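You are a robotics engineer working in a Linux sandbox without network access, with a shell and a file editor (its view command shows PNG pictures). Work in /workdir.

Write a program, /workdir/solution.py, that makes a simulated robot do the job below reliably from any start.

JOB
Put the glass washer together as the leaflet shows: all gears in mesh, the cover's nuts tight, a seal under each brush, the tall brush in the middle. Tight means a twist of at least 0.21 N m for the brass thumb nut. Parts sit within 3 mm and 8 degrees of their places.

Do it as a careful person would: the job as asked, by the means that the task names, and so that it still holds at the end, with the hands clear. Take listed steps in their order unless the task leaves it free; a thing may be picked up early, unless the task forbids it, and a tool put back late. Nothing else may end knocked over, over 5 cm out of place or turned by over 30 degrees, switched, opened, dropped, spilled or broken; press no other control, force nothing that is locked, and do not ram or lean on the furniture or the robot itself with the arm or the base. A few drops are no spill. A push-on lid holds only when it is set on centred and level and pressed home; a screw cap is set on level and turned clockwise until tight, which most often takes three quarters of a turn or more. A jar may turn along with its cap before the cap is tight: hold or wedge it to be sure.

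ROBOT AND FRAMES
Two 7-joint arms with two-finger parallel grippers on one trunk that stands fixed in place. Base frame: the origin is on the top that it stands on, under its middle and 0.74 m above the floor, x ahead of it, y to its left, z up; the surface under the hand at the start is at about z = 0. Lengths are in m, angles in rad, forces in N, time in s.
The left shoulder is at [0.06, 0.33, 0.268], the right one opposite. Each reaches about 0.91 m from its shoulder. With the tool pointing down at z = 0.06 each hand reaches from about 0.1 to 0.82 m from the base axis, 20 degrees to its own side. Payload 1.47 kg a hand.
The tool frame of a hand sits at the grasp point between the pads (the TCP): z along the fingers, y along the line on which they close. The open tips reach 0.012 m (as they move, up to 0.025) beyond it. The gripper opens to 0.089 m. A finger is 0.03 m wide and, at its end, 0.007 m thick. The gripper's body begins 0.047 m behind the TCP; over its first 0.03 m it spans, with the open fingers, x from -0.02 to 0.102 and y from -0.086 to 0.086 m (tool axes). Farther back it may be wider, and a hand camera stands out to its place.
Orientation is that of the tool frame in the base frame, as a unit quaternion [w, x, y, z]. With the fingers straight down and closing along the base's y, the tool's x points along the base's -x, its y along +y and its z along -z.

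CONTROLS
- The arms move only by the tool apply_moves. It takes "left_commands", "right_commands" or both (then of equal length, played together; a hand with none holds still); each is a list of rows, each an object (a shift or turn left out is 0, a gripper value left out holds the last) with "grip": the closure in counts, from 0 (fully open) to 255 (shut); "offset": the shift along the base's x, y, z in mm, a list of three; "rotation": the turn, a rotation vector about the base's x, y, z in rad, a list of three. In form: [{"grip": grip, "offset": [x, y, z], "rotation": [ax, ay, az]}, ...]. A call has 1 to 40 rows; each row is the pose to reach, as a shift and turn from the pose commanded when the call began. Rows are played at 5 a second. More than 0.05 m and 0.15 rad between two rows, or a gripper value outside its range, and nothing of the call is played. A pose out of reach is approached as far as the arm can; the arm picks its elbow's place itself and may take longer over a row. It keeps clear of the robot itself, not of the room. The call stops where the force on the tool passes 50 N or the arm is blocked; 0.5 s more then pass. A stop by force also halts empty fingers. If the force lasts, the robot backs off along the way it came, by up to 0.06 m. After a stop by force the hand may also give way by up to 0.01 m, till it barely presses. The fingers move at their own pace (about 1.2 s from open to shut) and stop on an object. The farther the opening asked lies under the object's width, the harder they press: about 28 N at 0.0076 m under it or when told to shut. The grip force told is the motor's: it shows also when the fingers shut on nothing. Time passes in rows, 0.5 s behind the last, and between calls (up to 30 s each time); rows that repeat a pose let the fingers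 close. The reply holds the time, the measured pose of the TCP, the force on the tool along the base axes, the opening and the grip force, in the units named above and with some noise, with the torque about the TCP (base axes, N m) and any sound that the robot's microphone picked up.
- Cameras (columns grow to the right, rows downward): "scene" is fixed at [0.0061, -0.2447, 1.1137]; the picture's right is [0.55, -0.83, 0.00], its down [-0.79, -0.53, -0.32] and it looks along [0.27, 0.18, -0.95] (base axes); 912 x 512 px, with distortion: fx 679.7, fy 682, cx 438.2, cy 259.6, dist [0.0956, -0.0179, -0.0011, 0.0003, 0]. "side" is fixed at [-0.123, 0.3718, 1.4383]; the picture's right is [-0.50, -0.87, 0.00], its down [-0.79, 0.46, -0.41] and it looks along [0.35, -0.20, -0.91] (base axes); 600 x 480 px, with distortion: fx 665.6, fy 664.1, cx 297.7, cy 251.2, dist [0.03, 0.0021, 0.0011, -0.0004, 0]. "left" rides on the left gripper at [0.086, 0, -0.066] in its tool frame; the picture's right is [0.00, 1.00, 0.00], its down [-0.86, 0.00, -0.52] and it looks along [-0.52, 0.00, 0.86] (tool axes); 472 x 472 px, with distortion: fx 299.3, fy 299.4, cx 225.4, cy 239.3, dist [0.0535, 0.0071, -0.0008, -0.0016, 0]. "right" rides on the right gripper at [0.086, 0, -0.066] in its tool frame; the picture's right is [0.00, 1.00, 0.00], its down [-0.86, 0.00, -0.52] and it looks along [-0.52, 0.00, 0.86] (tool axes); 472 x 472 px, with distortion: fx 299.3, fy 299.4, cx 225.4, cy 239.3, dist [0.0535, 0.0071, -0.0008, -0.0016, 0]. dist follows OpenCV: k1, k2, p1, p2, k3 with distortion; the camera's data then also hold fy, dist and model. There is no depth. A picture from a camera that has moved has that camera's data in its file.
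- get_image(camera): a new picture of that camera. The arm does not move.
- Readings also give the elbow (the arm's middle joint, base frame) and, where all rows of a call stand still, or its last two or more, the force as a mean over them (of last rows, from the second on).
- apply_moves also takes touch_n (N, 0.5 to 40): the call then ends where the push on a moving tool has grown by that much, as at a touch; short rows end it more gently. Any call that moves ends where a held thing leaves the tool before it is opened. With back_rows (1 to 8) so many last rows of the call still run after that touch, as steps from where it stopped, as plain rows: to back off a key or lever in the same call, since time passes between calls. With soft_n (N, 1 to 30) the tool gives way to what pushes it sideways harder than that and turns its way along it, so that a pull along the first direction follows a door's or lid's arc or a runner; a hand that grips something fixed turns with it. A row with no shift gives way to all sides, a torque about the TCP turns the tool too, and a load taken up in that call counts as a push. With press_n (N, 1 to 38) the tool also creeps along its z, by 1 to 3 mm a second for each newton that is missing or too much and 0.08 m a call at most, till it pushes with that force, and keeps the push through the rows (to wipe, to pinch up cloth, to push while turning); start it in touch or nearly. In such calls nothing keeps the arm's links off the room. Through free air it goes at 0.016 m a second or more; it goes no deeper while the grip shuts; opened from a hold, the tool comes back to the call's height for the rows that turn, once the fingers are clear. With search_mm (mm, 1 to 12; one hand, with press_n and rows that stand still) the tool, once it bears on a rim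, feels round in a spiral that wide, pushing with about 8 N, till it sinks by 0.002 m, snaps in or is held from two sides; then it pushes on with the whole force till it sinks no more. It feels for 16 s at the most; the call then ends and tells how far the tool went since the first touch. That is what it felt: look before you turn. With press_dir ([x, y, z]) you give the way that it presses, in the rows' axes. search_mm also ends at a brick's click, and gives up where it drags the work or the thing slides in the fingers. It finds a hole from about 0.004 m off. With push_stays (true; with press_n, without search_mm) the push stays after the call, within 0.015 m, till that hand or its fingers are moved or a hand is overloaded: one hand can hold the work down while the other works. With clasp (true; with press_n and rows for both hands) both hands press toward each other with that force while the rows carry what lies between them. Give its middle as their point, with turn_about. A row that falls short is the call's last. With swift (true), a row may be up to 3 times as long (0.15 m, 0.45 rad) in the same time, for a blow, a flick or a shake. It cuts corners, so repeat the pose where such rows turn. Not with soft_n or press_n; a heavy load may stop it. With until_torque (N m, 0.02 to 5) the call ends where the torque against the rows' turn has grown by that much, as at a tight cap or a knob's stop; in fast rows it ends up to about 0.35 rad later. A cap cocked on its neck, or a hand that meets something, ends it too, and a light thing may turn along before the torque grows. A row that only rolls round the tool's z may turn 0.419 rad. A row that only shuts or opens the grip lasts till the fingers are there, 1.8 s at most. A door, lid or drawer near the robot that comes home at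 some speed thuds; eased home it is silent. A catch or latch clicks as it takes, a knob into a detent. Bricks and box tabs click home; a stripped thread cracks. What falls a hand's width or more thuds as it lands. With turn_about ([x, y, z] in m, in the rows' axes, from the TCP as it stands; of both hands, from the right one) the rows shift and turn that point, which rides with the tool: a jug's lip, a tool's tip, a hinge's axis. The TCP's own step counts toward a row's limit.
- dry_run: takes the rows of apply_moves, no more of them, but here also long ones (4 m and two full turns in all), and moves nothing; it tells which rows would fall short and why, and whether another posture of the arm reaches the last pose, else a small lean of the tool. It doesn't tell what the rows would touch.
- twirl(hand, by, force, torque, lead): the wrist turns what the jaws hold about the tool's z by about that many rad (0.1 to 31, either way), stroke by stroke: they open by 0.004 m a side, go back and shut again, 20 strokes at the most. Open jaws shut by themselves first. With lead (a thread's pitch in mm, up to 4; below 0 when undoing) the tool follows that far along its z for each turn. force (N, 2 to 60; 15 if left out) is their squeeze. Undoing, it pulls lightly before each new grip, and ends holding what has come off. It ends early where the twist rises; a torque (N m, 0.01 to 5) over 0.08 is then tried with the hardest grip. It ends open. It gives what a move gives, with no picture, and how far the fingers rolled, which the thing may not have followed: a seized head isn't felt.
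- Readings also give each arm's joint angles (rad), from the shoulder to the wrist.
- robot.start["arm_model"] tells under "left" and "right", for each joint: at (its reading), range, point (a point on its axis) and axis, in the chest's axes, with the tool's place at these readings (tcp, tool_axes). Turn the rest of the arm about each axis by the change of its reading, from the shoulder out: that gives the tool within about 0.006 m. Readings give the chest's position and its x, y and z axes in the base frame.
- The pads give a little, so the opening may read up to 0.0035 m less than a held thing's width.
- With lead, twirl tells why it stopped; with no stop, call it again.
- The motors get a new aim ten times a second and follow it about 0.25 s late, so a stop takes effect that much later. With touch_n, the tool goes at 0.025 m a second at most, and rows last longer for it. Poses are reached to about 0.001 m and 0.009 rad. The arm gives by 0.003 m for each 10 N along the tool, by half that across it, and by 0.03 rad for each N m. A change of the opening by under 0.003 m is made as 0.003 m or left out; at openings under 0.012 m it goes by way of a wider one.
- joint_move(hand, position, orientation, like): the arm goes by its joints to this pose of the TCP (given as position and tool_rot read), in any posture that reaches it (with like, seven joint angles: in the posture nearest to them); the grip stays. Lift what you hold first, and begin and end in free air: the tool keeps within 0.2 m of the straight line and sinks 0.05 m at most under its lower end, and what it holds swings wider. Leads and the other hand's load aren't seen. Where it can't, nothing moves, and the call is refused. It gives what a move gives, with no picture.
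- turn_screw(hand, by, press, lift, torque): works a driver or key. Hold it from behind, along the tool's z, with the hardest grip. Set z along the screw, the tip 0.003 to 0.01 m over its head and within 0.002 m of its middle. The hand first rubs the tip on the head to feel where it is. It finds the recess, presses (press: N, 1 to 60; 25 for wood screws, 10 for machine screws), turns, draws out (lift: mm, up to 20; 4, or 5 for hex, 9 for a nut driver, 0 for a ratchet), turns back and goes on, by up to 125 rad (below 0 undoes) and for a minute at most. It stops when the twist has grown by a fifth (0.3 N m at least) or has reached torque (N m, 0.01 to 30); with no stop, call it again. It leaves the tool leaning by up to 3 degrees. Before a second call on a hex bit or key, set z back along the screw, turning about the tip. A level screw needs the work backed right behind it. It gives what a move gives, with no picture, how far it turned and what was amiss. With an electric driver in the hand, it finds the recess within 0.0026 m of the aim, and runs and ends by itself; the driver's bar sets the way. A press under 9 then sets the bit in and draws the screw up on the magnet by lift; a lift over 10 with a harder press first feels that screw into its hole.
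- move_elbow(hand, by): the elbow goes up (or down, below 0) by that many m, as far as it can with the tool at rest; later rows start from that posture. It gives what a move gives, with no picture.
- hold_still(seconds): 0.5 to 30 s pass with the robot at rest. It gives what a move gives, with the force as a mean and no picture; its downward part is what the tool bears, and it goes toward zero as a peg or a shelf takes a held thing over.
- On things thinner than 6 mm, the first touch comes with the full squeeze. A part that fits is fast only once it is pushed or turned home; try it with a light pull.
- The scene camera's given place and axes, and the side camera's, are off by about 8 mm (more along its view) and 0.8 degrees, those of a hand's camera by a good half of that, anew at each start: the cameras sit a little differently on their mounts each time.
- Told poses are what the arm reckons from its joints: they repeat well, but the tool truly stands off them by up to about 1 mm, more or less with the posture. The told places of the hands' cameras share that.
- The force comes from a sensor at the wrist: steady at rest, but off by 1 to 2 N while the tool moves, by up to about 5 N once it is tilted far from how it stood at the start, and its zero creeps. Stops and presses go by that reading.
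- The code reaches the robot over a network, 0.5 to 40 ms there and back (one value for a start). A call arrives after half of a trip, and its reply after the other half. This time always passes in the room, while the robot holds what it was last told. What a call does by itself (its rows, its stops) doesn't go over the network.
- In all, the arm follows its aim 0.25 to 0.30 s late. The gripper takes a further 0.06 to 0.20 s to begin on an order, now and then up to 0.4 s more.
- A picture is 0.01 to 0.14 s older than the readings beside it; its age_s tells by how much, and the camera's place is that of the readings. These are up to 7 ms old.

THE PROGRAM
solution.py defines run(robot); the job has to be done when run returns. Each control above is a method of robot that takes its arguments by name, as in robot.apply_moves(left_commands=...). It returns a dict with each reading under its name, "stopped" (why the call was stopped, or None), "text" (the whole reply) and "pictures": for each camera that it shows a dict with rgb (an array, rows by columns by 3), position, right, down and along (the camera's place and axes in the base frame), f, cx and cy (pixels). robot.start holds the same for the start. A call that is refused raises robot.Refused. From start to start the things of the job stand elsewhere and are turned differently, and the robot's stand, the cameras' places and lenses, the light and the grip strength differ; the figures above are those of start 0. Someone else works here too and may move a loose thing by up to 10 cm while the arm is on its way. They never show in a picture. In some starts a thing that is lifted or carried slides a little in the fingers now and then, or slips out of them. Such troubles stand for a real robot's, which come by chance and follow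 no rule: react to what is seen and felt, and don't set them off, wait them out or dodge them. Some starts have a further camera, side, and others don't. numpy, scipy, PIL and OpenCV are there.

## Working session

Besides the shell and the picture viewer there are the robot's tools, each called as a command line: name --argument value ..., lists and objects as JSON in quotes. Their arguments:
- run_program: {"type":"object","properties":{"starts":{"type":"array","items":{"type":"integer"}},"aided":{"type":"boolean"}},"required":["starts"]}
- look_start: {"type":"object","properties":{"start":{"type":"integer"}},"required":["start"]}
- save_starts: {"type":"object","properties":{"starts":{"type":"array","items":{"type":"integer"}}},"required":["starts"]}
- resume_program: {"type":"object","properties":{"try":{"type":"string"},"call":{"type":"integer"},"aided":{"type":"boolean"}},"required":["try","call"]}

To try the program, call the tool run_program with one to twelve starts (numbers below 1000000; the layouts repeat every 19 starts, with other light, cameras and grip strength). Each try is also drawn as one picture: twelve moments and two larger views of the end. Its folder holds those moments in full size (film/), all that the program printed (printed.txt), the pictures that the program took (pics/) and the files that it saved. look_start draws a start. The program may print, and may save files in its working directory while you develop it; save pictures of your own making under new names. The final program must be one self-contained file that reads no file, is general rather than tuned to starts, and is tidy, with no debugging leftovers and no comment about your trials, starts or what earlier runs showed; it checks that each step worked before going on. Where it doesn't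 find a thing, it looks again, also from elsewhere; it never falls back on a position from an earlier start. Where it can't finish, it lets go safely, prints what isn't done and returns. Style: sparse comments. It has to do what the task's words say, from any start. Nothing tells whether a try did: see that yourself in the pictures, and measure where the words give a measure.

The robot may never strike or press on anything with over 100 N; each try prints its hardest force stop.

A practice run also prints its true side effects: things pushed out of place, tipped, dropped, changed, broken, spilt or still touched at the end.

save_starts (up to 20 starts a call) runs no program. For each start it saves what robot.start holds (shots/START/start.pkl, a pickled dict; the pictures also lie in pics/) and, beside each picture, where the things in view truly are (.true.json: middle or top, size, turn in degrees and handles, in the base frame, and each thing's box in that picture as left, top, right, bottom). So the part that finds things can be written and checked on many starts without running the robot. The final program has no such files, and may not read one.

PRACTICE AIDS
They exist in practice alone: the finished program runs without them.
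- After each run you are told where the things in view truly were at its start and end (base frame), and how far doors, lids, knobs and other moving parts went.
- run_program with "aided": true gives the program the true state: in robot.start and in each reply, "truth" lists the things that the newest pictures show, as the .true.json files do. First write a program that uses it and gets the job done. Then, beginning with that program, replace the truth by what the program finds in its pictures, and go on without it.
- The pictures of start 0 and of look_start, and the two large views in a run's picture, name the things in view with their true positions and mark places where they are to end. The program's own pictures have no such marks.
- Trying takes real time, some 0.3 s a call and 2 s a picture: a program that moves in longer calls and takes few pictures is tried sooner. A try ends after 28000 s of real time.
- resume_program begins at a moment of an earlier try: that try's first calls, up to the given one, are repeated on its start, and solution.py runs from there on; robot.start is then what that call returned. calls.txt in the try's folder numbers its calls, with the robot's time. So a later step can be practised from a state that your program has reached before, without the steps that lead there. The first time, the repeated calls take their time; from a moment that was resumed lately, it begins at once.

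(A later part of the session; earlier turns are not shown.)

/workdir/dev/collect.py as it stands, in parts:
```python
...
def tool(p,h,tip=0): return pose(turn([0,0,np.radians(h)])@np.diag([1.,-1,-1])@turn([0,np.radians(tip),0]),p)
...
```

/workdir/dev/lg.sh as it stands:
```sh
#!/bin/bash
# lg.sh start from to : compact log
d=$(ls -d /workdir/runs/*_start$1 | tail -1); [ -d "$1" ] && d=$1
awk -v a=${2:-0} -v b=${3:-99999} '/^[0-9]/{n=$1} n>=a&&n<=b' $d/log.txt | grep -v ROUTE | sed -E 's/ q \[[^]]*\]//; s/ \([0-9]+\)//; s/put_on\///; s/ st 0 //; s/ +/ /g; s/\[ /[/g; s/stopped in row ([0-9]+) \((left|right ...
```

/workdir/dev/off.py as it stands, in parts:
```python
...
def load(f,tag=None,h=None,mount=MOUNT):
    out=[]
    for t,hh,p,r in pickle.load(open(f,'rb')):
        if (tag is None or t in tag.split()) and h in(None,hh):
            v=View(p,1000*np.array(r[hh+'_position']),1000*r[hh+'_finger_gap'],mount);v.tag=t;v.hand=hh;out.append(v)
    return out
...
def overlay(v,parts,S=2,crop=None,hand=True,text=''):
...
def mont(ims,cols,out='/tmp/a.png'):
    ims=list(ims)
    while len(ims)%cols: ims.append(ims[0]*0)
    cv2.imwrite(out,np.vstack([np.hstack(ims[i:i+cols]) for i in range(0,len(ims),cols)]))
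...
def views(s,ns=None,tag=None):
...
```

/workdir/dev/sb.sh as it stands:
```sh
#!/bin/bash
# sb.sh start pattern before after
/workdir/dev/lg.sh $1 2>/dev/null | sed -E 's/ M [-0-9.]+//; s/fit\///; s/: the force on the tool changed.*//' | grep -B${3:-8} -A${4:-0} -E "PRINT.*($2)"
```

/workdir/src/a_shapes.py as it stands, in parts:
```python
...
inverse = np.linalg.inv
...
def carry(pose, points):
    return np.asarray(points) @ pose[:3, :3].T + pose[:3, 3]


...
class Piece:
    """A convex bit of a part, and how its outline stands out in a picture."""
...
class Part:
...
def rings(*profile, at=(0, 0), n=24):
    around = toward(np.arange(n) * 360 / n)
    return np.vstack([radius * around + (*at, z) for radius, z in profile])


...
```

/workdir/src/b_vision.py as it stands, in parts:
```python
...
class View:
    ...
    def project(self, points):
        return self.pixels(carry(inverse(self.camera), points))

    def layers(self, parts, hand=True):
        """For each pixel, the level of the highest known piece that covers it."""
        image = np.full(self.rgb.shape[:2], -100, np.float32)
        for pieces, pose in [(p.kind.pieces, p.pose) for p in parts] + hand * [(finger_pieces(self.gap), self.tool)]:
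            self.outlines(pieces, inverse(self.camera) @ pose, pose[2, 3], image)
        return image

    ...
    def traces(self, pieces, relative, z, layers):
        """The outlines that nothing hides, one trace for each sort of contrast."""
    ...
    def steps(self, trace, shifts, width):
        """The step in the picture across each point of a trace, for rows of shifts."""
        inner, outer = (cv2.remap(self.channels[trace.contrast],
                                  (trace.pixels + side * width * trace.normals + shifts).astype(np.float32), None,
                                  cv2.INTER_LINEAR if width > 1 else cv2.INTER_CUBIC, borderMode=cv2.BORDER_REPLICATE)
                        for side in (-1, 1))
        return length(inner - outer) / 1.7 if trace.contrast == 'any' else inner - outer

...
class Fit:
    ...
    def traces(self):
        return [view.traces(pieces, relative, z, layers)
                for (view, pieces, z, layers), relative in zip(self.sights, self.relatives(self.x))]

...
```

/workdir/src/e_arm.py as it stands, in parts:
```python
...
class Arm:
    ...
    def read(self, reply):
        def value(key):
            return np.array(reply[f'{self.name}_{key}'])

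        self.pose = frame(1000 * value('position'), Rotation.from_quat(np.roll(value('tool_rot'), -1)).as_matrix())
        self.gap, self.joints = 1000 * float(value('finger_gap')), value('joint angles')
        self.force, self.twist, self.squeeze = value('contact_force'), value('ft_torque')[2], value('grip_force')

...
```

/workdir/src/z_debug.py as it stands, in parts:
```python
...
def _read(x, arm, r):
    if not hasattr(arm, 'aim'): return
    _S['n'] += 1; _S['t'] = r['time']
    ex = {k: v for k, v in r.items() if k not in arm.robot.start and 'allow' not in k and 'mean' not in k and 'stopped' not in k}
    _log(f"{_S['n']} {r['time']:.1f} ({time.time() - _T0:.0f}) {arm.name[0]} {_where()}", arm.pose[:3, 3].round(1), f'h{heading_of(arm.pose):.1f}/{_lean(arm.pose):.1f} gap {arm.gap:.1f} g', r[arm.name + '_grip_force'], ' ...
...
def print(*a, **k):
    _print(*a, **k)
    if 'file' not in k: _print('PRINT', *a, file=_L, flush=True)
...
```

```bash
cd /workdir && sed -i "s/ and 'stopped' not in k}/ and 'stop' not in k}/" src/z_debug.py; sed -i "s/s\/fit\\\\\/\/\/;/s\/fit\\\\\/\/\/; s\/ \\\\{.stops.*\/\/;/" dev/sb.sh; dev/lg.sh 43 264 280 | sed -E 's/ M [-0-9.]+//; s/fit\///'; for d in runs/01[23]*; do echo -n "$d: "; grep -A5 -E "MEASURE [0-9]+ seal" $d/log.txt | grep -E "take/(grip|rise)" | sed -E 's/.*take\/(.).*gap ([0-9.]+) g ([0-9.]+).*/\1 \2\/\3/' | tr '\n' ' '; echo; done; echo == 45; dev/sb.sh 45 "seal does not" 28 | grep -E "HELD|MEAS|lower|PRINT"
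```

```text
264 425.1 r take/travel [436.1 -417. 70. ] h10.2/0.1 gap 34.6 g 0.1 F [0.4 -0.1 0.5] 
265 426.1 r take [435.9 -417.2 70. ] h10.2/0.1 gap 34.6 g 0.0 F [0.4 0. -0.1] 
 MEASURE 266 seal slack 6 [435.81 -416.48 5. ] moved [-0.15 0.43] 0.00 share 0.87
267 426.9 r take/settle [436. -416.3 65.5] h10.2/0.1 gap 34.6 g 0.1 F [0.2 0.1 0.4] 
268 428.8 r take/lower [435.9 -416.1 31.9] h10.2/0.0 gap 34.6 g 0.0 F [0.3 0. 0.8] 
269 431.0 r take/grip [435.9 -416.2 32.2] h10.2/0.0 gap 25.9 g 0.9 F [0.2 0. 0.6]STOP1: the held thing left the tool; the commanded pose is now the measured 
270 431.8 r take/grip [436. -416.2 32.4] h10.2/0.0 gap 21.6 g 3.9 F [0.6 0.2 0.8] 
271 433.3 r take/rise [435.5 -416.2 77.5] h10.2/0.1 gap 21.6 g 3.9 F [0.2 -0.2 0.5] 
272 434.5 r insert/travel [435.4 -416.1 130.1] h10.2/0.1 gap 21.6 g 3.5 F [0.2 -0.3 0.2] 
273 436.4 r insert/travel [308.9 -18.6 192.4] h55.5/-0.3 gap 21.6 g 4.1 F [0.2 0. 0.3] 
274 437.4 r insert [309.7 -18.6 192.6] h55.4/-0.2 gap 21.6 g 3.6 F [0.1 -0.2 0.4] 
 HELD 275 seal [-0.01 0.03 0.32] [-0. 0. -0.] share 0.82
 HELD 275 seal [-1.25 0.05 1.66] [-0. 5. -0.] share 0.77
 MEASURE 275 shaft slack 3 [309.6 -19.53 0. ] moved [0.59 -0.76] -0.00 share 0.71
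276 438.5 r insert/settle [309.8 -19.2 169.6] h55.4/-0.4 gap 21.6 g 3.1 F [0. -0.3 0.5] 
277 441.0 r insert/lower [311. -17.5 152.3] h55.4/0.5 gap 24.8 g 15.4 F [-3.1 -3.5 17.1] 
278 442.6 r insert/rise [310. -19.4 183.6] h55.4/-0.0 gap 24.5 g 14.4 F [0.2 -0.3 0.4] 
279 443.6 r insert [310. -19.2 183.4] h55.4/0.1 gap 24.5 g 14.9 F [0.3 -0.2 0.4] 
 HELD 280 seal [0. 0.03 -2.53] [0. -0. 0.] share 0.50
 HELD 280 seal [-0.6 0.03 -2.92] [0. -241. -0.] share 0.69
 MEASURE 280 shaft slack 3 [309.5 -18.93 0. ] moved [0.49 -0.16] -0.00 share 0.72
runs/012_start38: g 22.7/2.2 r 22.7/1.7 g 22.5/1.6 r 22.5/1.9 
runs/012_start39: g 22.8/2.2 g 22.8/1.4 r 22.8/1.8 
runs/012_start41: g 20.8/2.9 r 20.8/3.2 
runs/012_start42: 
runs/012_start43: 
runs/012_start44: g 22.5/0.1 g 22.1/2.4 r 21.6/1.4 g 22.5/1.3 r 22.5/1.7 
runs/012_start45: g 23.1/2.8 g 22.7/2.4 r 22.7/2.7 
runs/012_start47: g 22.3/2.6 r 22.3/2.6 g 22.0/2.3 r 22.0/1.5 g 22.9/2.5 r 22.9/2.1 g 22.9/2.0 r 22.9/1.9 g 22.3/2.6 r 22.3/2.3 g 23.2/2.2 
runs/012_start49: g 21.2/3.5 r 21.2/2.9 
runs/012_start52: 
runs/012_start53: 
runs/012_start54: g 21.3/3.0 r 21.3/3.6 g 22.7/1.8 r 22.7/2.4 
runs/013_start39: g 20.5/3.4 r 20.5/3.5 
runs/013_start42: g 21.8/2.7 r 21.8/2.2 g 21.1/3.8 r 21.1/3.7 g 21.1/1.9 r 20.8/1.6 g 21.1/3.2 r 21.1/3.7 g 21.1/2.4 r 21.1/2.2 
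runs/013_start43: g 25.9/0.9 g 21.6/3.9 r 21.6/3.9 g 21.2/3.5 r 21.2/4.5 g 21.6/4.1 r 21.6/3.0 g 20.9/2.9 r 20.9/2.9 g 20.2/9.8 r 19.4/0.0 r 19.4/0.1 g 21.6/4.0 r 21.6/3.2 g 21.2/3.2 r 21.2/3.0 
runs/013_start44: g 21.2/4.3 r 21.2/4.6 g 22.1/0.5 g 22.1/0.0 g 21.2/2.0 g 22.5/0.2 g 20.4/2.7 r 20.4/3.2 g 21.2/3.1 g 21.2/2.0 r 21.2/2.6 g 21.6/3.8 r 21.2/3.4 g 21.2/2.5 r 21.2/2.5 
runs/013_start45: g 23.7/1.4 g 24.1/0.0 g 21.6/2.9 r 21.6/4.2 g 23.7/1.8 g 21.2/3.8 r 21.2/3.0 g 21.6/4.5 r 21.6/3.8 g 21.6/4.2 r 21.6/3.4 g 21.2/2.8 r 21.2/2.4 g 20.4/2.9 r 20.4/3.1 
runs/013_start52: g 20.9/3.4 r 20.9/3.0 g 20.9/2.4 r 20.9/2.2 g 21.2/1.7 r 21.2/1.6 g 21.2/3.1 r 21.2/3.5 g 20.9/2.1 r 20.9/1.5 
runs/013_start53: g 21.6/3.7 r 21.6/3.1 
== 45
327 524.2 r take/lower [440.7 -179. 31.6] h0.0/-0.1 gap 34.1 g 0.0 F [0.1 0. -0.4] 
 HELD 334 seal [0.01 0. 0.39] [-0. 1. -0.] share 0.85
 HELD 334 seal [-0.08 0.01 0.56] [0. 16. 0.] share 0.87
 MEASURE 334 shaft slack 3 [388.93 49.78 0. ] moved [0.42 -0.78] 0.00 share 0.69
336 537.0 r insert/lower [389.7 51.3 151.7] h64.6/0.6 gap 24.8 g 17.4 F [-2.8 -2.5 13.7] 
 HELD 339 seal [-0.01 -0.03 -4.97] [0. -1. 0.] share 0.49
 HELD 339 seal [-1.56 -0.04 -5.04] [0. -397. -0.] share 0.80
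 MEASURE 339 shaft slack 3 [388.91 50.63 0. ] moved [0.4 0.07] 0.00 share 0.76
341 543.5 r insert/lower [386.7 45.5 146.9] h64.7/23.2 gap 24.8 g 15.7 F [-4.3 -4. 15.5] 
 HELD 344 seal [0. 0.02 0.15] [0. -1. -0.] share 0.49
 HELD 344 seal [-0.03 -0.01 -1.9 ] [0. -242. -0.] share 0.92
 MEASURE 344 shaft slack 3 [390.56 53.74 0. ] moved [2.05 3.18] -0.00 share 0.48
346 549.9 r insert/lower [385.2 42.3 142.5] h64.5/37.4 gap 24.4 g 15.6 F [-2.4 -2.7 15.7] 
PRINT Setback: the seal does not go on
 MEASURE 416 seal slack 6 [438.66 -122.93 5. ] moved [0.54 -0.03] 0.00 share 0.89
418 653.8 r take/lower [438.7 -122.6 32. ] h-175.2/-0.1 gap 34.1 g 0.0 F [-0.4 -0.1 -0.6] 
 HELD 424 seal [0. -0. -0.18] [0. 2. 0.] share 0.85
 HELD 424 seal [-0.91 0.01 0.82] [0. 16. 0.] share 0.87
 MEASURE 424 shaft slack 3 [348.2 91.87 0. ] moved [0.28 0.2 ] -0.00 share 0.76
426 666.2 r insert/lower [348.9 93.9 151.9] h74.7/0.4 gap 24.8 g 16.0 F [-2.9 -3.3 15. ] 
 HELD 429 seal [-0. -0.02 -1.4 ] [0. -0. 0.] share 0.46
 HELD 429 seal [-1.33 -0.02 -1.61] [-0. -377. 0.] share 0.76
 MEASURE 429 shaft slack 3 [348.19 91.89 0. ] moved [0.27 0.23] -0.00 share 0.73
431 672.7 r insert/lower [346.8 85.6 148.8] h74.5/22.2 gap 24.4 g 15.6 F [-3.4 -4.5 14.1] 
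 HELD 434 seal [-0.01 0.03 -3.88] [-0. -1. 0.] share 0.58
 HELD 434 seal [0.45 0.01 -5.14] [0. -171. -0.] share 0.66
 MEASURE 434 shaft slack 3 [347.99 91.53 0. ] moved [0.07 -0.14] 0.00 share 0.61
436 679.0 r insert/lower [347.5 87.2 146.8] h74.5/22.2 gap 24.4 g 14.0 F [-3.3 -3.8 15.8] 
PRINT Setback: the seal does not go on
454 707.6 r take/lower [366.8 -143.5 31.8] h32.3/-0.1 gap 34.1 g 0.0 F [0.1 0.1 -0.6] 
 HELD 460 seal [0. 0.02 0.03] [0. 1. 0.] share 0.89
 HELD 460 seal [-0.69 0.04 0.79] [0. 15. 0.] share 0.87
 MEASURE 460 shaft slack 3 [347.6 91.46 0. ] moved [-0.32 -0.2 ] -0.00 share 0.77
462 718.3 r insert/lower [348.8 93.9 151.4] h74.7/0.2 gap 24.8 g 17.0 F [-1.9 -3.1 14.1] 
 HELD 465 seal [-0.01 0.01 -5.37] [0. -1. 0.] share 0.45
 HELD 465 seal [-2.08 0.02 -4.51] [0. -301. -0.] share 0.71
 MEASURE 465 shaft slack 3 [347.32 91.13 0. ] moved [-0.6 -0.54] -0.00 share 0.78
469 726.4 r insert/lower [347.1 88. 147. ] h74.8/17.7 gap 24.8 g 15.9 F [-2.7 -3.2 14.6] 
 HELD 472 seal [-0. 0.04 1.57] [0. -1. -0.] share 0.58
 HELD 472 seal [0.73 0.01 -0.37] [0. -264. -0.] share 0.71
 MEASURE 472 shaft slack 3 [346.67 87.96 0. ] moved [-1.25 -3.71] 0.00 share 0.59
474 732.5 r insert/lower [345.3 80.4 144.7] h74.9/33.2 gap 24.8 g 16.2 F [-3.3 -2.4 14.8] 
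PRINT Setback: the seal does not go on
```

```bash
cd /workdir && cat dev/sb.sh | tail -1; echo == 43; dev/sb.sh 43 "brush slipped" 7; echo == 44; dev/sb.sh 44 "brush is not in" 11 | grep -vE "travel|settle"; dev/sb.sh 44 "tall brush does" 42 | grep -E "HELD|MEAS|lower|PRINT|hole"; echo == 52;  dev/sb.sh 52 "brush is not" 2 4
```

```text
/workdir/dev/lg.sh $1 2>/dev/null | sed -E 's/ M [-0-9.]+//; s/fit\///; s/ \{.stops.*//; s/: the force on the tool changed.*//' | grep -B${3:-8} -A${4:-0} -E "PRINT.*($2)"
== 43
588 843.9 r take/travel [486.6 -255. 172.2] h0.0/14.9 gap 33.5 g 0.1 F [0.7 0.2 0.5]
589 844.9 r take [486.6 -255. 172.2] h0.0/14.9 gap 33.5 g 0.1 F [0.4 0. 0.6]
 MEASURE 590 short brush slack 6 [487.41 -254.33 5. ] moved [0.59 0.4 ] 0.00 share 0.84
591 845.6 r take/settle [487. -254.4 167.2] h0.0/14.9 gap 33.5 g 0.0 F [0.4 -0.3 0.3]
592 848.0 r take/lower [486.6 -254.7 124.6] h0.0/14.9 gap 33.5 g 0.2 F [0.4 -0.2 0.5]
593 849.3 r take/grip [486.6 -254.7 124.6] h0.0/14.9 gap 21.6 g 28.3 F [0.6 -0.4 0.5]
594 850.7 r take/rise [487.5 -254.4 168. ] h0.0/15.1 gap 0.0 g 20.0 F [0.7 0.1 0.4]STOP5: the held thing left the tool; the commanded pose is now the measure
PRINT Setback: the short brush slipped out of the hand
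== 44
606 920.4 l insert [334.6 110.1 290. ] h-87.6/-15.0 gap 22.1 g 22.2 F [-0.2 -1. -0.7]
 HELD 607 short brush [0.02 0.04 -9.61] [-0. 0. -0.] share 0.52
 HELD 607 short brush [-1.35 -0. -10.53] [0. -123. 0.] share 0.57
 MEASURE 607 shaft slack 3 [334.88 110.38 0. ] moved [0.22 -0.18] 0.00 share 0.77
609 927.1 l insert/lower [335.8 110.2 202.8] h-87.6/-14.9 gap 22.1 g 23.1 F [-0.4 -1.2 0.6]STOP21
610 929.3 l insert/rise [334.9 111.4 280.8] h-87.6/-15.3 gap 22.1 g 23.0 F [-0.3 -0.8 -1.1]
611 930.3 l insert [334.9 111.5 280.4] h-87.6/-15.3 gap 22.1 g 23.2 F [-0.2 -0.7 -1. ]
 HELD 612 short brush [0.1 -0.04 1.77] [-0. 1. -0.] share 0.46
 HELD 612 short brush [0.27 0.01 -1.42] [-0. -112. -0.] share 0.51
PRINT Setback: the short brush is not in the hand as it should be
--
627 957.2 r take [395.8 -86.8 173. ] h150.3/-15.1 gap 34.0 g 0.1 F [-0.5 -0.1 0.2]
 MEASURE 628 short brush slack 6 [393.88 -85.75 5. ] moved [-2.45 1.28] -0.00 share 0.89
630 960.3 r take/lower [393. -85.6 124.9] h150.2/-15.1 gap 33.6 g 0.0 F [-0.6 -0.3 -0.2]
631 961.7 r take/grip [393. -85.6 124.9] h150.2/-15.1 gap 22.1 g 22.7 F [-0.9 -0.5 -0.1]
632 963.2 r take/rise [393.7 -84.9 169.9] h150.2/-15.1 gap 21.6 g 23.0 F [-0.7 -0.5 -0.4]
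635 967.0 r insert [334.5 111.3 290. ] h122.5/-15.1 gap 21.6 g 22.4 F [-0.6 -0.6 -0.4]
 HELD 636 short brush [0.12 -0.01 -7.52] [-0. 1. -0.] share 0.29
 HELD 636 short brush [1.58 0.01 -12.73] [-0. -83. -0.] share 0.48
PRINT Setback: the short brush is not in the hand as it should be
 MEASURE 692 shaft slack 3 [331.34 192.9 0. ] moved [0.05 0.71] -0.00 share 0.17
694 1062.6 l insert/lower [331. 192.4 199.9] h-27.7/0.4 gap 22.1 g 22.6 F [1.3 0. 0.1]STOP23
 MEASURE 701 tall brush slack 6 [466.98 -242.11 5. ] moved [0.02 0.2 ] 0.00 share 0.86
703 1076.7 r take/lower [463.9 -240. 164.9] h-30.1/39.9 gap 33.6 g 0.1 F [-0.6 -0.6 0.2]
 HELD 710 tall brush [-0.01 -0.01 0.47] [0. -0. -0.] share 0.71
 HELD 710 tall brush [-9.97 0.01 -8.13] [-0. -91. 0.] share 0.66
 MEASURE 710 shaft slack 3 [292.15 149.69 0. ] moved [0. 0.] 0.00 share 0.00
714 1092.5 r insert/lower [291.3 147. 263.1] h62.3/40.0 gap 21.6 g 22.6 F [-0.8 -0.8 1. ]STOP17
 HELD 717 tall brush [-0.01 -0.01 -0. ] [0. -0. -0.] share 0.71
 HELD 717 tall brush [-5.78 0.03 -7.83] [0. -69. -0.] share 0.76
 MEASURE 717 shaft slack 3 [292.15 149.69 0. ] moved [0. 0.] 0.00 share 0.00
719 1102.0 r insert/lower [290.6 146.9 263.2] h62.2/40.1 gap 21.6 g 23.8 F [-0.3 -0.8 1. ]STOP17
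 HELD 722 tall brush [-0.02 -0.01 -0.07] [-0. -0. 0.] share 0.76
 HELD 722 tall brush [-8.07 0.02 -9.88] [0. -90. -0.] share 0.71
 MEASURE 722 shaft slack 3 [292.15 149.69 0. ] moved [0. 0.] 0.00 share 0.00
725 1112.3 r insert/lower [290.2 146.2 262.8] h62.2/40.4 gap 21.6 g 22.6 F [-0.4 -0.7 1. ]STOP17
PRINT Setback: the tall brush does not go on
== 52
602 890.4 l take [30.8 461.3 168.2] h90.2/-15.0 gap 33.7 g 0.1 F [-0.9 0.4 0.5]
 MEASURE 603 short brush slack 6 [24.42 467.12 0. ] moved [-6.46 5.68] 0.00 share 0.33
PRINT Setback: the short brush is not where it was seen
604 891.6 l recover/let_go/rise [30.6 462. 210.2] h90.2/-15.0 gap 33.7 g 0.1 F [-0.7 0.6 0.2]
605 893.5 l recover/survey/overview/travel [290.5 411. 275.2] h-0.2/-0.3 gap 33.7 g 0.1 F [-0.4 0. 0.2]
606 895.0 l recover/survey/overview/travel [290.4 410.8 275.2] h-0.2/-0.0 gap 88.7 g 0.0 F [-0.6 0. 0.2]
607 896.0 l recover/survey/overview [290.4 410.8 275.2] h-0.2/-0.0 gap 88.7 g 0.0 F [-0.6 -0.1 0.2]
--
611 901.5 l take [33.7 454.3 167.9] h90.0/-15.0 gap 33.7 g 0.1 F [-0.9 0.5 0.4]
 MEASURE 612 short brush slack 6 [40.06 461.71 0. ] moved [6.64 8.28] 0.00 share 0.25
PRINT Setback: the short brush is not where it was seen
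613 902.7 l recover/let_go/rise [33.7 454. 210.5] h90.0/-14.9 gap 33.7 g 0.0 F [-0.7 0.5 0.3]
614 904.7 l recover/survey/overview/travel [290.8 410.8 275.2] h-0.2/-0.2 gap 33.7 g 0.2 F [-0.7 -0.2 0.7]
615 906.5 l recover/survey/overview/travel [290.4 410.7 274.9] h-0.1/-0.1 gap 88.7 g 0.1 F [-0.5 -0.2 0.5]
616 907.5 l recover/survey/overview [290.5 410.7 274.9] h-0.1/-0.1 gap 88.7 g 0.0 F [-0.6 0. 0.6]
```

```bash
cd /workdir && export OMP_NUM_THREADS=1 OPENBLAS_NUM_THREADS=1; dev/lg.sh 44 595 606 | sed -E 's/ M [-0-9.]+//; s/fit\///; s/ \{.stops.*//' ; dev/lg.sh 44 726 800 | grep -E "HELD|MEAS|lower|PLAN" | sed -E 's/ M [-0-9.]+//; s/fit\///; s/ \{.stops.*//; s/: the force on the tool changed.*//'; cat > /tmp/v.py <<'EOF'
exec(open('/workdir/dev/off.py').read())
ims=[]
for s,ns in ((44,(607,612,636,710)),(52,(603,612))):
    for n,v in views(s,ns).items():
        ims.append(overlay(v,v.parts+([Part(v.load.kind,v.tool@v.load.pose)] if v.load else []),1,text=f'{s} {n}'))
mont(ims,3)
EOF
python /tmp/v.py
```

```text
595 905.2 r take/use/park/travel [389.4 -330.6 230. ] h0.1/0.0 gap 29.6 g 0.1 F [-0.8 -0.4 0. ]
596 907.4 l take/travel [235.3 367.3 172.8] h0.1/-15.1 gap 16.4 g 0.1 F [0.3 0.3 -0.4]
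597 908.7 l take/travel [235.2 367.3 172.8] h0.1/-15.1 gap 34.4 g 0.0 F [0.3 0.1 -0.5]
598 909.7 l take [235.2 367.3 172.8] h0.1/-15.1 gap 34.4 g 0.2 F [0.5 0.1 -0.4]
 MEASURE 599 short brush slack 6 [235.03 367.48 5. ] moved [0.33 0.4 ] 0.00 share 0.83
600 910.5 l take/settle [235.5 367. 168.2] h0.1/-15.1 gap 34.4 g 0.0 F [0.2 0.1 -0.2]
601 912.9 l take/lower [236. 367.1 124.9] h0.1/-15.1 gap 34.4 g 0.0 F [0.6 0.1 0.1]
602 914.2 l take/grip [236. 367.1 124.9] h0.0/-15.1 gap 22.1 g 22.6 F [0.4 -0.1 -0.2]
603 915.7 l take/rise [235.5 367.1 170. ] h0.1/-15.1 gap 22.1 g 22.9 F [0.5 0.2 -0.8]
604 916.9 l insert/travel [235.5 367.4 209.5] h0.0/-15.2 gap 22.1 g 22.8 F [0.1 0.1 -0.8]
605 919.4 l insert/travel [334.5 110.1 289.9] h-87.6/-14.9 gap 22.1 g 22.9 F [-0.3 -0.7 -0.7]
606 920.4 l insert [334.6 110.1 290. ] h-87.6/-15.0 gap 22.1 g 22.2 F [-0.2 -1. -0.7]
 HELD 607 short brush [0.02 0.04 -9.61] [-0. 0. -0.] share 0.52
 HELD 607 short brush [-1.35 -0. -10.53] [0. -123. 0.] share 0.57
 MEASURE 607 shaft slack 3 [334.88 110.38 0. ] moved [0.22 -0.18] 0.00 share 0.77
729 1122.3 r recover/let_go/set_down/lower [395.1 -90.1 168.9] h59.9/40.0 gap 21.6 g 23.1 F [-0.6 -0.7 1.2]STOP15
 PLAN right tall brush [396.33 -87.03 5. ] [6.47 -120. 40. ]
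 MEASURE 740 tall brush slack 6 [397.03 -86.22 5. ] moved [0.7 0.81] 0.00 share 0.89
742 1144.9 r take/lower [393.5 -84.6 164.9] h-30.0/40.2 gap 31.9 g 0.0 F [-0.1 -0.7 0.3]
 HELD 750 tall brush [-0.08 0.06 -0.42] [-0. -1. 0.] share 0.76
 HELD 750 tall brush [-6.06 0.07 -12.73] [-0. -96. 0.] share 0.76
 MEASURE 750 shaft slack 3 [292.15 149.69 0. ] moved [0. 0.] 0.00 share 0.00
753 1161.6 r insert/lower [290.6 147.8 258.7] h62.4/40.7 gap 21.6 g 22.7 F [-0.7 -2. 9.5]
```

View /tmp/a.png

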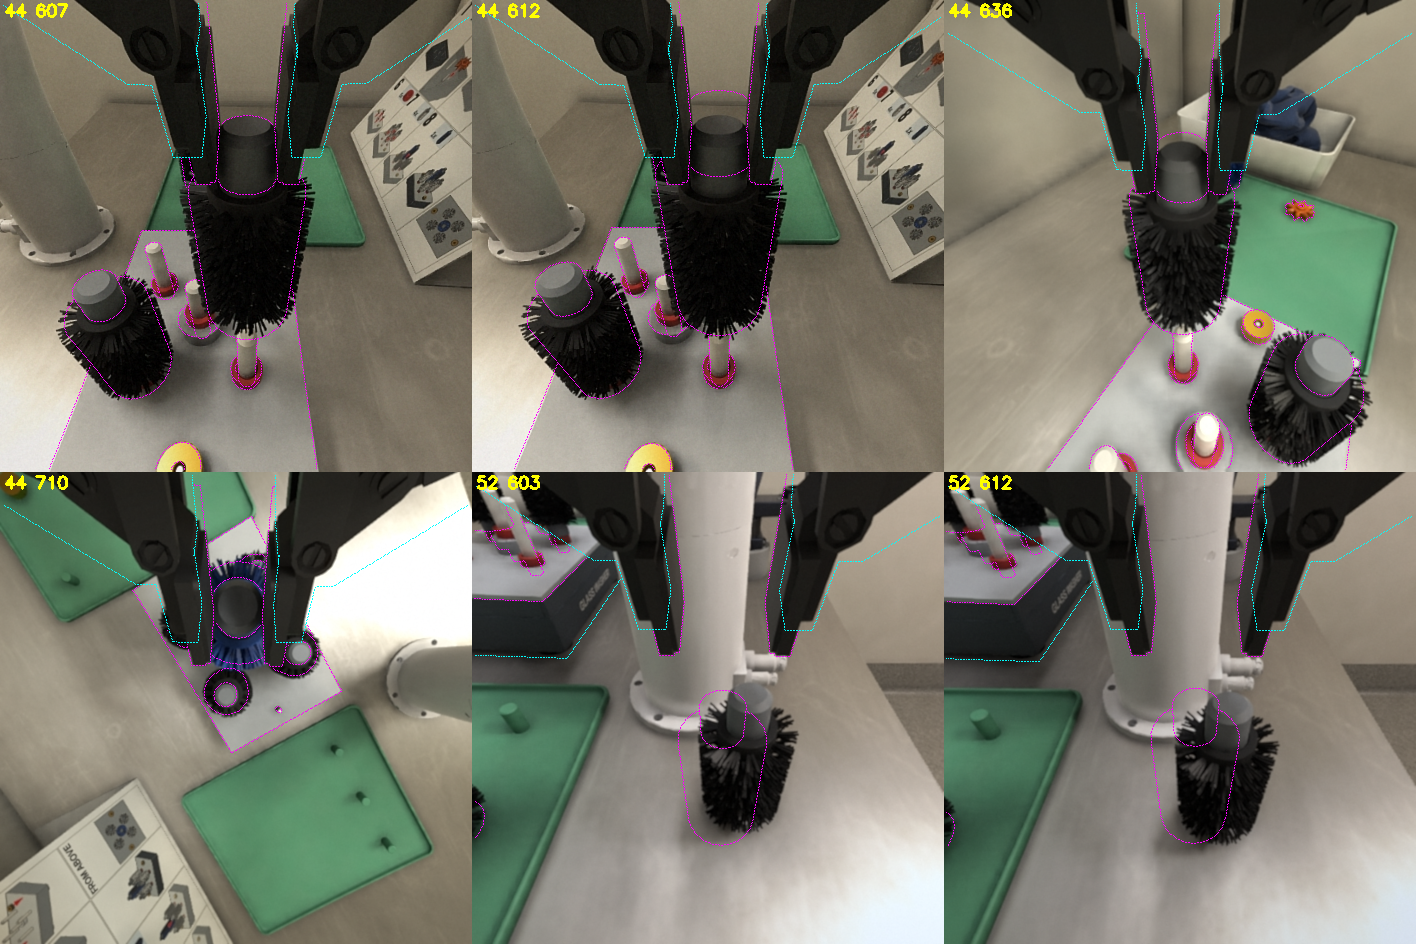

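```bash
cd /workdir && for d in runs/013*; do echo -n "${d#*start} "; grep NUTEXP $d/log.txt | awk '{printf "%s/%s:%s %.2f | ", $3,$5,substr($7,1,1),$13-$9} END{print "g",$15}'; done; for s in 44 45 39; do grep -E "^[1-4] " runs/013_start$s/log.txt | sed -E 's/ gap.* q / q /' | cut -c1-130; done; python - <<'EOF'
import pickle,glob
for k in (0,6,11,7):
    s=pickle.load(open(f'/workdir/shots/{k}/start.pkl','rb'));print(k,s['left_joint angles'],s['right_joint angles'])
print(s['arm_model']['left']['range'])
EOF
n=$(grep -m1 "screw_down\|_screw\|tighten" runs/013_start44/log.txt | awk '{print $1}'); dev/lg.sh 44 $((n-4)) $((n+42)) 2>/dev/null| sed -E 's/fit\///; s/ \{.stops.*//; s/: the (force|torque).*//; s/ F \[[^]]*\]//'
```

```text
39 2/0.24:T -0.08 | 2/0.28:T -0.05 | 2/0.33:T -0.09 | 8/0.28:T -0.09 | 8/0.33:T -0.07 | 8/0.4:F 0.30 | 20/0.4:F 0.11 | g 22.7
42 2/0.24:T -0.20 | 2/0.28:T -0.13 | 2/0.33:T -0.26 | 8/0.28:T 0.03 | 8/0.33:T 0.04 | 8/0.4:F 0.44 | 20/0.4:T 0.28 | g 25.5
43 2/0.24:T -0.21 | 2/0.28:T -0.07 | 2/0.33:T -0.13 | 8/0.28:T -0.27 | 8/0.33:T -0.33 | 8/0.4:T -0.41 | 20/0.4:F -0.10 | g 28.4
44 2/0.24:T -0.12 | 2/0.28:T -0.19 | 2/0.33:T -0.14 | 8/0.28:T 0.11 | 8/0.33:F 0.27 | 8/0.4:F 0.32 | 20/0.4:F 0.07 | g 22.3
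45 2/0.24:F 0.00 | 2/0.28:F 0.02 | 2/0.33:F 0.02 | 8/0.28:F -0.02 | 8/0.33:F 0.01 | 8/0.4:T -0.33 | 20/0.4:F 0.27 | g 27.7
52 2/0.24:T -0.07 | 2/0.28:T -0.23 | 2/0.33:T -0.09 | 8/0.28:T -0.36 | 8/0.33:T 0.00 | 8/0.4:T -0.05 | 20/0.4:T 0.17 | g 27.6
53 2/0.24:T -0.07 | 2/0.28:T -0.07 | 2/0.33:T -0.24 | 8/0.28:T -0.06 | 8/0.33:T -0.36 | 8/0.4:T -0.30 | 20/0.4:F 0.24 | g 27.7
1 1.6 (2) l duck [378.3 266.8 215. ] h156.8/0.2 q [ 0.84 -0.58 -0.57  2.52 -0.33  1.15 -3.06] st 53  
2 2.8 (3) r duck [382.1 -85.3 214.7] h155.4/-0.1 q [ 0.73 -0.2  -0.08  2.29 -0.02  1.04 -2.05] st 0  
3 7.0 (7) l park/travel [389.9 330.1 230.4] h0.1/0.2 q [ 0.01 -0.48 -0.01  2.49 -0.01  1.13  0.01] st 0  
4 10.2 (11) r park/travel [ 389.8 -330.3  230.1] h-0.2/0.1 q [-0.   -0.48 -0.    2.49  0.    1.13  0.  ] st 0  
1 1.4 (1) l duck [430.  153.7 214.7] h154.3/-0.2 q [ 0.93 -0.21 -0.46  2.28 -0.1   1.05 -3.06] st 31  
2 3.0 (3) r duck [ 429.9 -330.2  214.8] h-152.3/0.2 q [-0.44 -0.35  0.41  2.4   0.15  1.07  2.53] st 0  
3 7.3 (7) l park/travel [390.1 330.1 229.6] h-0.1/0.2 q [ 0.02 -0.48 -0.02  2.49 -0.01  1.13  0.01] st 0  
4 11.0 (12) r park/travel [ 390.6 -330.1  230.2] h0.1/0.1 q [ 0.03 -0.48 -0.02  2.49 -0.01  1.13  0.01] st 0  
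1 1.3 (1) l duck [377.6 103.4 214.7] h155.6/0.1 q [ 0.73 -0.25 -0.1   2.34 -0.03  1.05 -2.92] st 3  
2 2.5 (2) r duck [ 330.4 -146.7  214.5] h156.3/0.3 q [ 0.68 -0.48 -0.07  2.53 -0.04  1.09 -2.1 ] st 1  
3 6.7 (6) l park/travel [390.1 330.1 229.7] h0.2/0.0 q [-0.01 -0.48  0.01  2.49  0.01  1.13 -0.  ] st 0  
4 9.8 (9) r park/travel [ 390.2 -330.1  229.4] h-0.1/-0.0 q [-0.01 -0.48  0.01  2.49  0.01  1.13 -0.01] st 0  
0 [0.559, -0.328, 0.037, 2.087, 0.012, 1.381, -2.55] [1.257, -0.511, -1.005, 2.164, -0.443, 1.297, -2.7]
6 [1.424, -1.016, -0.581, 2.286, -0.496, 1.765, -2.152] [0.634, -0.108, -0.12, 2.049, -0.014, 1.199, -2.623]
11 [0.478, -0.079, 0.049, 1.995, 0.003, 1.225, -2.615] [1.26, -0.606, -1.1, 2.133, -0.546, 1.349, -2.763]
7 [0.693, -0.414, 0.079, 2.135, 0.031, 1.421, -2.382] [1.824, -0.632, -1.567, 1.944, -0.667, 1.272, -2.656]
[[-3.05433, 3.05433], [-2.02458, 2.05949], [-3.05433, 3.05433], [-0.05236, 3.15905], [-3.05433, 3.05433], [-1.65806, 3.10669], [-3.05433, 3.05433]]
197 296.2 r insert/settle [296. 46.6 124.2] h52.5/0.0 gap 27.9 g 22.4 M 0.010 
198 298.4 r insert/lower [296.6 47.5 106.2] h52.5/0.3 gap 27.5 g 22.5 M 0.040 
199 299.9 r grip [296.6 47.5 106. ] h52.5/0.2 gap 36.3 g 0.1 M 0.020 
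200 300.9 r rise [295.6 47.1 122.6] h52.4/0.2 gap 36.3 g 0.0 M 0.010 
201 301.6 r tighten/feel/settle [296. 46.9 129.1] h52.5/-0.1 gap 36.3 g 0.1 M 0.010 
202 302.7 r tighten/feel/grip [296.1 46.8 128.9] h52.5/-0.1 gap 18.5 g 0.0 M 0.020 
203 304.1 r tighten/feel/lower [296.2 47.5 120. ] h52.5/-0.1 gap 18.5 g 0.0 M 0.010STOP4
204 304.8 r tighten/rise [295.3 46.7 123.6] h52.5/-0.1 gap 18.5 g 0.1 M 0.000 
205 305.9 r tighten/grip [295.6 46.6 124.7] h52.5/-0.1 gap 36.3 g 0.1 M 0.010 
206 307.3 r tighten/lower [295.2 47. 108.2] h52.5/-0.1 gap 36.3 g 0.0 M 0.010 
207 309.1 r tighten/roll [295.3 46.9 108.5] h-177.6/-0.1 gap 36.3 g 0.1 M 0.010 
208 310.4 r tighten/grip [295.1 46.9 108.5] h-177.7/-0.1 gap 27.9 g 23.5 M 0.020 
209 313.8 r tighten/roll [296.1 46.3 107.8] h-78.0/0.2 gap 27.9 g 23.0 M 0.030 
210 314.7 r tighten/grip [295.7 46.5 107.6] h-77.9/0.2 gap 35.9 g 0.0 M 0.010 
211 317.6 r tighten/roll [295.4 46.9 107.7] h-177.5/0.1 gap 35.9 g 0.1 M 0.030 
212 318.8 r tighten/grip [295.3 47. 107.7] h-177.5/0.1 gap 27.9 g 22.6 M 0.020 
213 322.1 r tighten/roll [296.2 46.8 107.2] h-77.7/0.1 gap 27.9 g 23.1 M 0.030 
214 323.6 r tighten/grip [296.2 46.9 107.2] h-77.7/0.1 gap 35.9 g 0.0 M 0.010 
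215 326.5 r tighten/roll [296. 47.4 107. ] h-177.4/0.1 gap 35.9 g 0.0 M 0.000 
216 327.7 r tighten/grip [296.1 47.1 106.9] h-177.5/0.1 gap 26.9 g 22.6 M -0.020 
217 331.0 r tighten/roll [296.1 46.9 106.2] h-77.7/0.2 gap 26.0 g 22.6 M -0.010 
218 332.2 r tighten/grip [296.1 46.9 106.1] h-77.7/0.2 gap 36.3 g 0.0 M 0.010 
219 335.1 r tighten/roll [295.5 46.5 105.8] h-177.4/-0.1 gap 36.3 g 0.0 M 0.010 
220 336.2 r tighten/grip [296.4 47.1 106. ] h-177.8/-0.1 gap 27.3 g 23.2 M 0.030 
221 339.6 r tighten/roll [296. 47.3 105.3] h-77.9/0.1 gap 27.3 g 23.1 M 0.040 
222 340.5 r tighten/grip [296. 47.3 105.2] h-78.0/0.1 gap 36.3 g 0.1 M 0.010 
223 343.4 r tighten/roll [295.7 46.9 104.9] h-177.5/0.1 gap 36.3 g 0.0 M 0.010 
224 344.6 r tighten/grip [295.7 47. 104.8] h-177.5/0.1 gap 27.9 g 22.9 M 0.020 
225 347.9 r tighten/roll [296.1 46.6 104. ] h-78.0/0.1 gap 27.9 g 22.9 M 0.010 
226 349.4 r tighten/grip [296.1 46.6 104. ] h-77.9/0.1 gap 35.9 g 0.0 M 0.000 
227 352.3 r tighten/roll [295.9 47.5 103.5] h-177.4/0.1 gap 35.9 g 0.0 M 0.010 
228 353.5 r tighten/grip [295.8 46.9 104.3] h-177.9/0.1 gap 27.5 g 22.6 M -0.010 
229 356.8 r tighten/roll [296. 48.3 103.6] h-77.7/-0.3 gap 26.0 g 22.8 M 0.040 
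230 358.0 r tighten/grip [295.3 47. 103.7] h-77.8/0.3 gap 36.3 g 0.0 M 0.010 
231 360.9 r tighten/roll [295.8 47.3 102.9] h-177.4/0.1 gap 36.3 g 0.0 M 0.000 
232 362.2 r tighten/grip [296. 47.1 102.9] h-177.5/0.1 gap 27.3 g 23.0 M 0.040 
233 365.6 r tighten/roll [296. 47. 102.] h-77.7/0.3 gap 27.3 g 22.3 M 0.020 
234 366.5 r tighten/grip [296.1 47.1 103.1] h-77.5/0.3 gap 36.3 g 0.1 M 0.000 
235 369.4 r tighten/roll [295.9 46.7 103. ] h-177.7/0.0 gap 36.3 g 0.1 M 0.000 
236 370.8 r tighten/grip [295.6 47. 102.9] h-177.7/-0.0 gap 27.9 g 22.7 M 0.020 
237 374.1 r tighten/roll [296.2 46.7 102.3] h-77.9/0.1 gap 27.9 g 23.0 M -0.010 
238 375.3 r tighten/grip [296. 46.5 103.3] h-77.9/0.1 gap 35.9 g 0.0 M 0.000 
239 378.3 r tighten/roll [295.6 47. 103.2] h-177.6/0.1 gap 35.9 g 0.0 M 0.020 
240 379.4 r tighten/grip [295.7 47. 103.3] h-177.5/0.1 gap 27.5 g 22.5 M 0.040 
241 381.6 r tighten/roll [295.9 46.6 103. ] h60.3/0.2 gap 26.0 g 22.5 M -0.160STOP8
242 382.7 r tighten/grip [295.9 46.6 102.9] h60.8/0.2 gap 36.3 g 0.0 M 0.010 
243 384.4 r tighten/roll [296.2 46.1 102.8] h-177.4/0.2 gap 36.3 g 0.0 M 0.000 
```

```bash
cd /workdir && export OMP_NUM_THREADS=1 OPENBLAS_NUM_THREADS=1; cat dev/ed.py; cat > /tmp/v.py <<'EOF'
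exec(open('/workdir/dev/off.py').read())
ims=[]
for s in (42,43,44,52):
    for n,v in views(f'/workdir/runs/013_start{s}',tag='insert').items():
        if v.load.kind.height>100 and n not in (612,717,722):
            c=v.project(carry(v.tool@v.load.pose,[(0,0,v.load.kind.height-14)]))[0]
            im=cv2.getRectSubPix(v.rgb,(110,130),tuple(map(float,c)))[::-1,::-1,::-1]
            im=cv2.resize((255*(np.clip(im/160,0,1))**.7).astype(np.uint8),None,fx=2,fy=2,interpolation=cv2.INTER_CUBIC)
            cv2.putText(im,f'{s} {n}',(4,16),0,.55,(0,255,255),2);ims.append(im)
mont(ims,7)
EOF
python /tmp/v.py
```

```text
def sub(f,*pairs):
    f='/workdir/src/'+f if '/' not in f else f
    s=open(f).read()
    for a,b in zip(pairs[::2],pairs[1::2]):
        assert a in s,a
        s=s.replace(a,b)
    open(f,'w').write(s)
def between(f,a,b,new):
    f='/workdir/src/'+f if '/' not in f else f
    s=open(f).read();i=s.index(a);j=s.index(b,i) if b else len(s)
    open(f,'w').write(s[:i]+new+s[j:])
```

View /tmp/a.png

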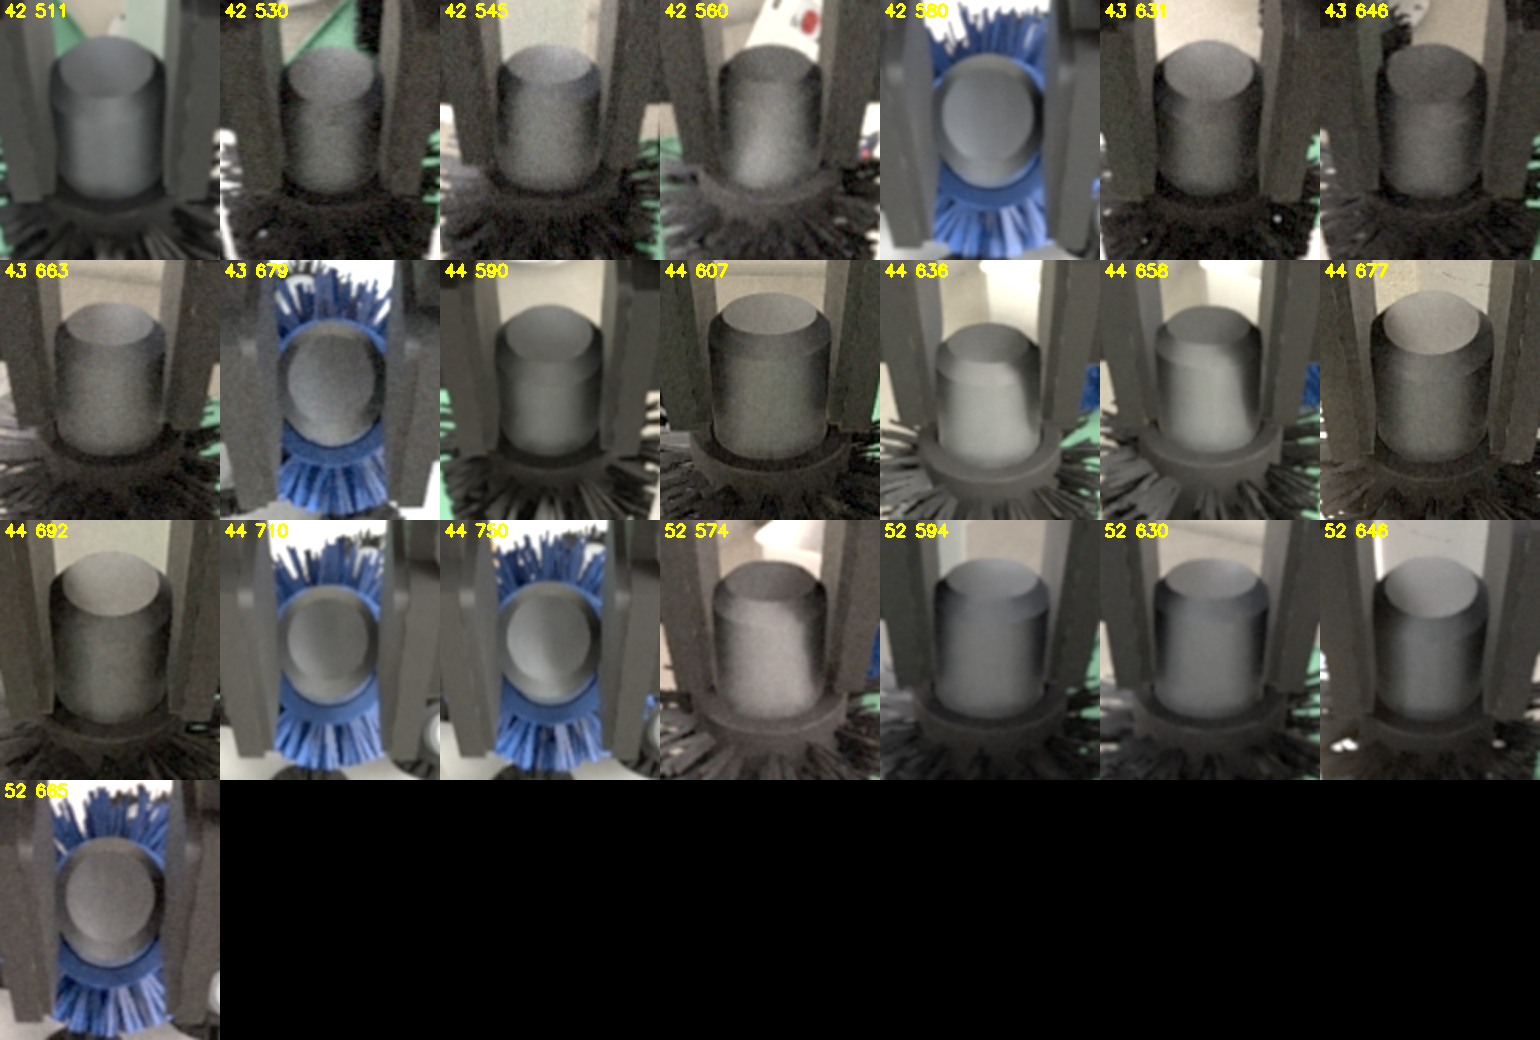

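```bash
cd /workdir && export OMP_NUM_THREADS=1 OPENBLAS_NUM_THREADS=1; cat > /tmp/v.py <<'EOF'
exec(open('/workdir/dev/off.py').read())
V=[]
for s in (42,43,44,52):
    for n,v in views(f'/workdir/runs/013_start{s}',tag='insert').items():
        if v.load.kind.height>100 and n not in (612,717,722): v.s=s;V.append(v)
def best(v,rs,zs,half):
    H=v.load.kind.height;L=v.layers([]);out=[]
    for r in rs:
        for z in zs:
            tr=v.traces([Piece(rings((r,H+z),n=48),'any')],inverse(v.mount)@v.load.pose,0,L)
            t=tr[0];st=v.steps(t,np.zeros((1,1,2)),.75)[0]
            m=t.normals[:,1]<-.3 if half else np.ones(len(st),bool)
            out.append((np.tanh(st[m]/15).mean(),r,z))
    return np.array(max(out))
for v in V: print(v.s,v.n,best(v,np.arange(7.5,10,.1),np.arange(-6,2,.2),0),best(v,[11],np.arange(-28,-15,.2),1))
EOF
python /tmp/v.py; grep -h "HELD.*brush" runs/013*/log.txt | awk 'NR%2==1' | cut -c1-90
```

```text
42 511 [0.63 7.9  1.4 ] [  0.5  11.  -21.4]
42 530 [0.63 8.2  1.  ] [  0.46  11.   -21.4 ]
42 545 [0.73 8.   1.  ] [  0.51  11.   -21.4 ]
42 560 [0.74 8.   1.2 ] [  0.47  11.   -20.6 ]
42 580 [0.6 8.  1.8] [  0.86  11.   -19.2 ]
43 631 [0.75 7.9  1.4 ] [  0.4  11.  -21.4]
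43 646 [0.64 8.   0.6 ] [  0.5  11.  -22.2]
43 663 [0.75 7.9  0.6 ] [  0.59  11.   -21.8 ]
43 679 [0.49 7.9  0.6 ] [  0.79  11.   -25.6 ]
44 590 [0.75 8.   0.8 ] [  0.57  11.   -21.8 ]
44 607 [0.9 7.9 0.6] [  0.71  11.   -21.8 ]
44 636 [ 0.77  8.1  -3.2 ] [  0.54  11.   -25.6 ]
44 658 [0.77 7.9  0.6 ] [  0.57  11.   -21.6 ]
44 677 [0.78 7.9  0.8 ] [  0.41  11.   -21.4 ]
44 692 [0.85 7.9  0.6 ] [  0.54  11.   -21.6 ]
44 710 [ 0.58  7.8  -0.8 ] [  0.89  11.   -20.6 ]
44 750 [0.63 8.   0.8 ] [  0.89  11.   -21.4 ]
52 574 [0.82 8.1  0.6 ] [  0.58  11.   -22.  ]
52 594 [0.64 8.   0.4 ] [  0.52  11.   -22.  ]
52 630 [0.72 7.8  0.4 ] [  0.5  11.  -22. ]
52 646 [0.75 8.   0.8 ] [  0.35  11.   -21.8 ]
52 665 [0.7 8.  1.2] [  0.92  11.   -24.2 ]
  HELD 511 short brush [-0.12  0.03 -0.22] [ 0. -1. -0.] share 0.77
  HELD 530 short brush [-0.13  0.   -0.05] [ 0. -1. -0.] share 0.57
  HELD 545 short brush [-0.06 -0.   -0.37] [-0. -1. -0.] share 0.78
  HELD 560 short brush [-0.12 -0.02 -0.38] [-0. -1. -0.] share 0.80
  HELD 580 tall brush [ 0.03  0.03 -0.31] [ 0.  0. -0.] share 0.72
  HELD 612 short brush [ 0.09 -0.01  1.11] [-0.  1.  0.] share 0.59
  HELD 631 short brush [-0.1   0.01 -0.33] [-0. -1.  0.] share 0.78
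  HELD 646 short brush [-0.16  0.01  0.38] [ 0. -2.  0.] share 0.75
  HELD 663 short brush [-0.09 -0.    0.08] [ 0. -1.  0.] share 0.81
  HELD 679 tall brush [-0.03  0.01 -0.64] [ 0. -0. -0.] share 0.79
  HELD 590 short brush [-0.13  0.    0.35] [-0. -1. -0.] share 0.82
  HELD 607 short brush [ 0.02  0.04 -9.61] [-0.  0. -0.] share 0.52
  HELD 612 short brush [ 0.1  -0.04  1.77] [-0.  1. -0.] share 0.46
  HELD 636 short brush [ 0.12 -0.01 -7.52] [-0.  1. -0.] share 0.29
  HELD 658 short brush [-0.15 -0.01  0.11] [-0. -1. -0.] share 0.71
  HELD 677 short brush [-0.11  0.01  0.  ] [-0. -1. -0.] share 0.71
  HELD 692 short brush [-0.12 -0.03  0.21] [-0. -1. -0.] share 0.83
  HELD 710 tall brush [-0.01 -0.01  0.47] [ 0. -0. -0.] share 0.71
  HELD 717 tall brush [-0.01 -0.01 -0.  ] [ 0. -0. -0.] share 0.71
  HELD 722 tall brush [-0.02 -0.01 -0.07] [-0. -0.  0.] share 0.76
  HELD 750 tall brush [-0.08  0.06 -0.42] [-0. -1.  0.] share 0.76
  HELD 574 short brush [-0.22 -0.02  0.3 ] [-0. -2. -0.] share 0.81
  HELD 594 short brush [-0.12  0.01  0.12] [ 0. -1.  0.] share 0.79
  HELD 630 short brush [-0.09 -0.01  0.26] [ 0. -1.  0.] share 0.81
  HELD 646 short brush [-0.1   0.03  0.24] [ 0. -1.  0.] share 0.83
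  HELD 665 tall brush [-0.    0.03 -0.15] [-0. -0.  0.] share 0.75
```

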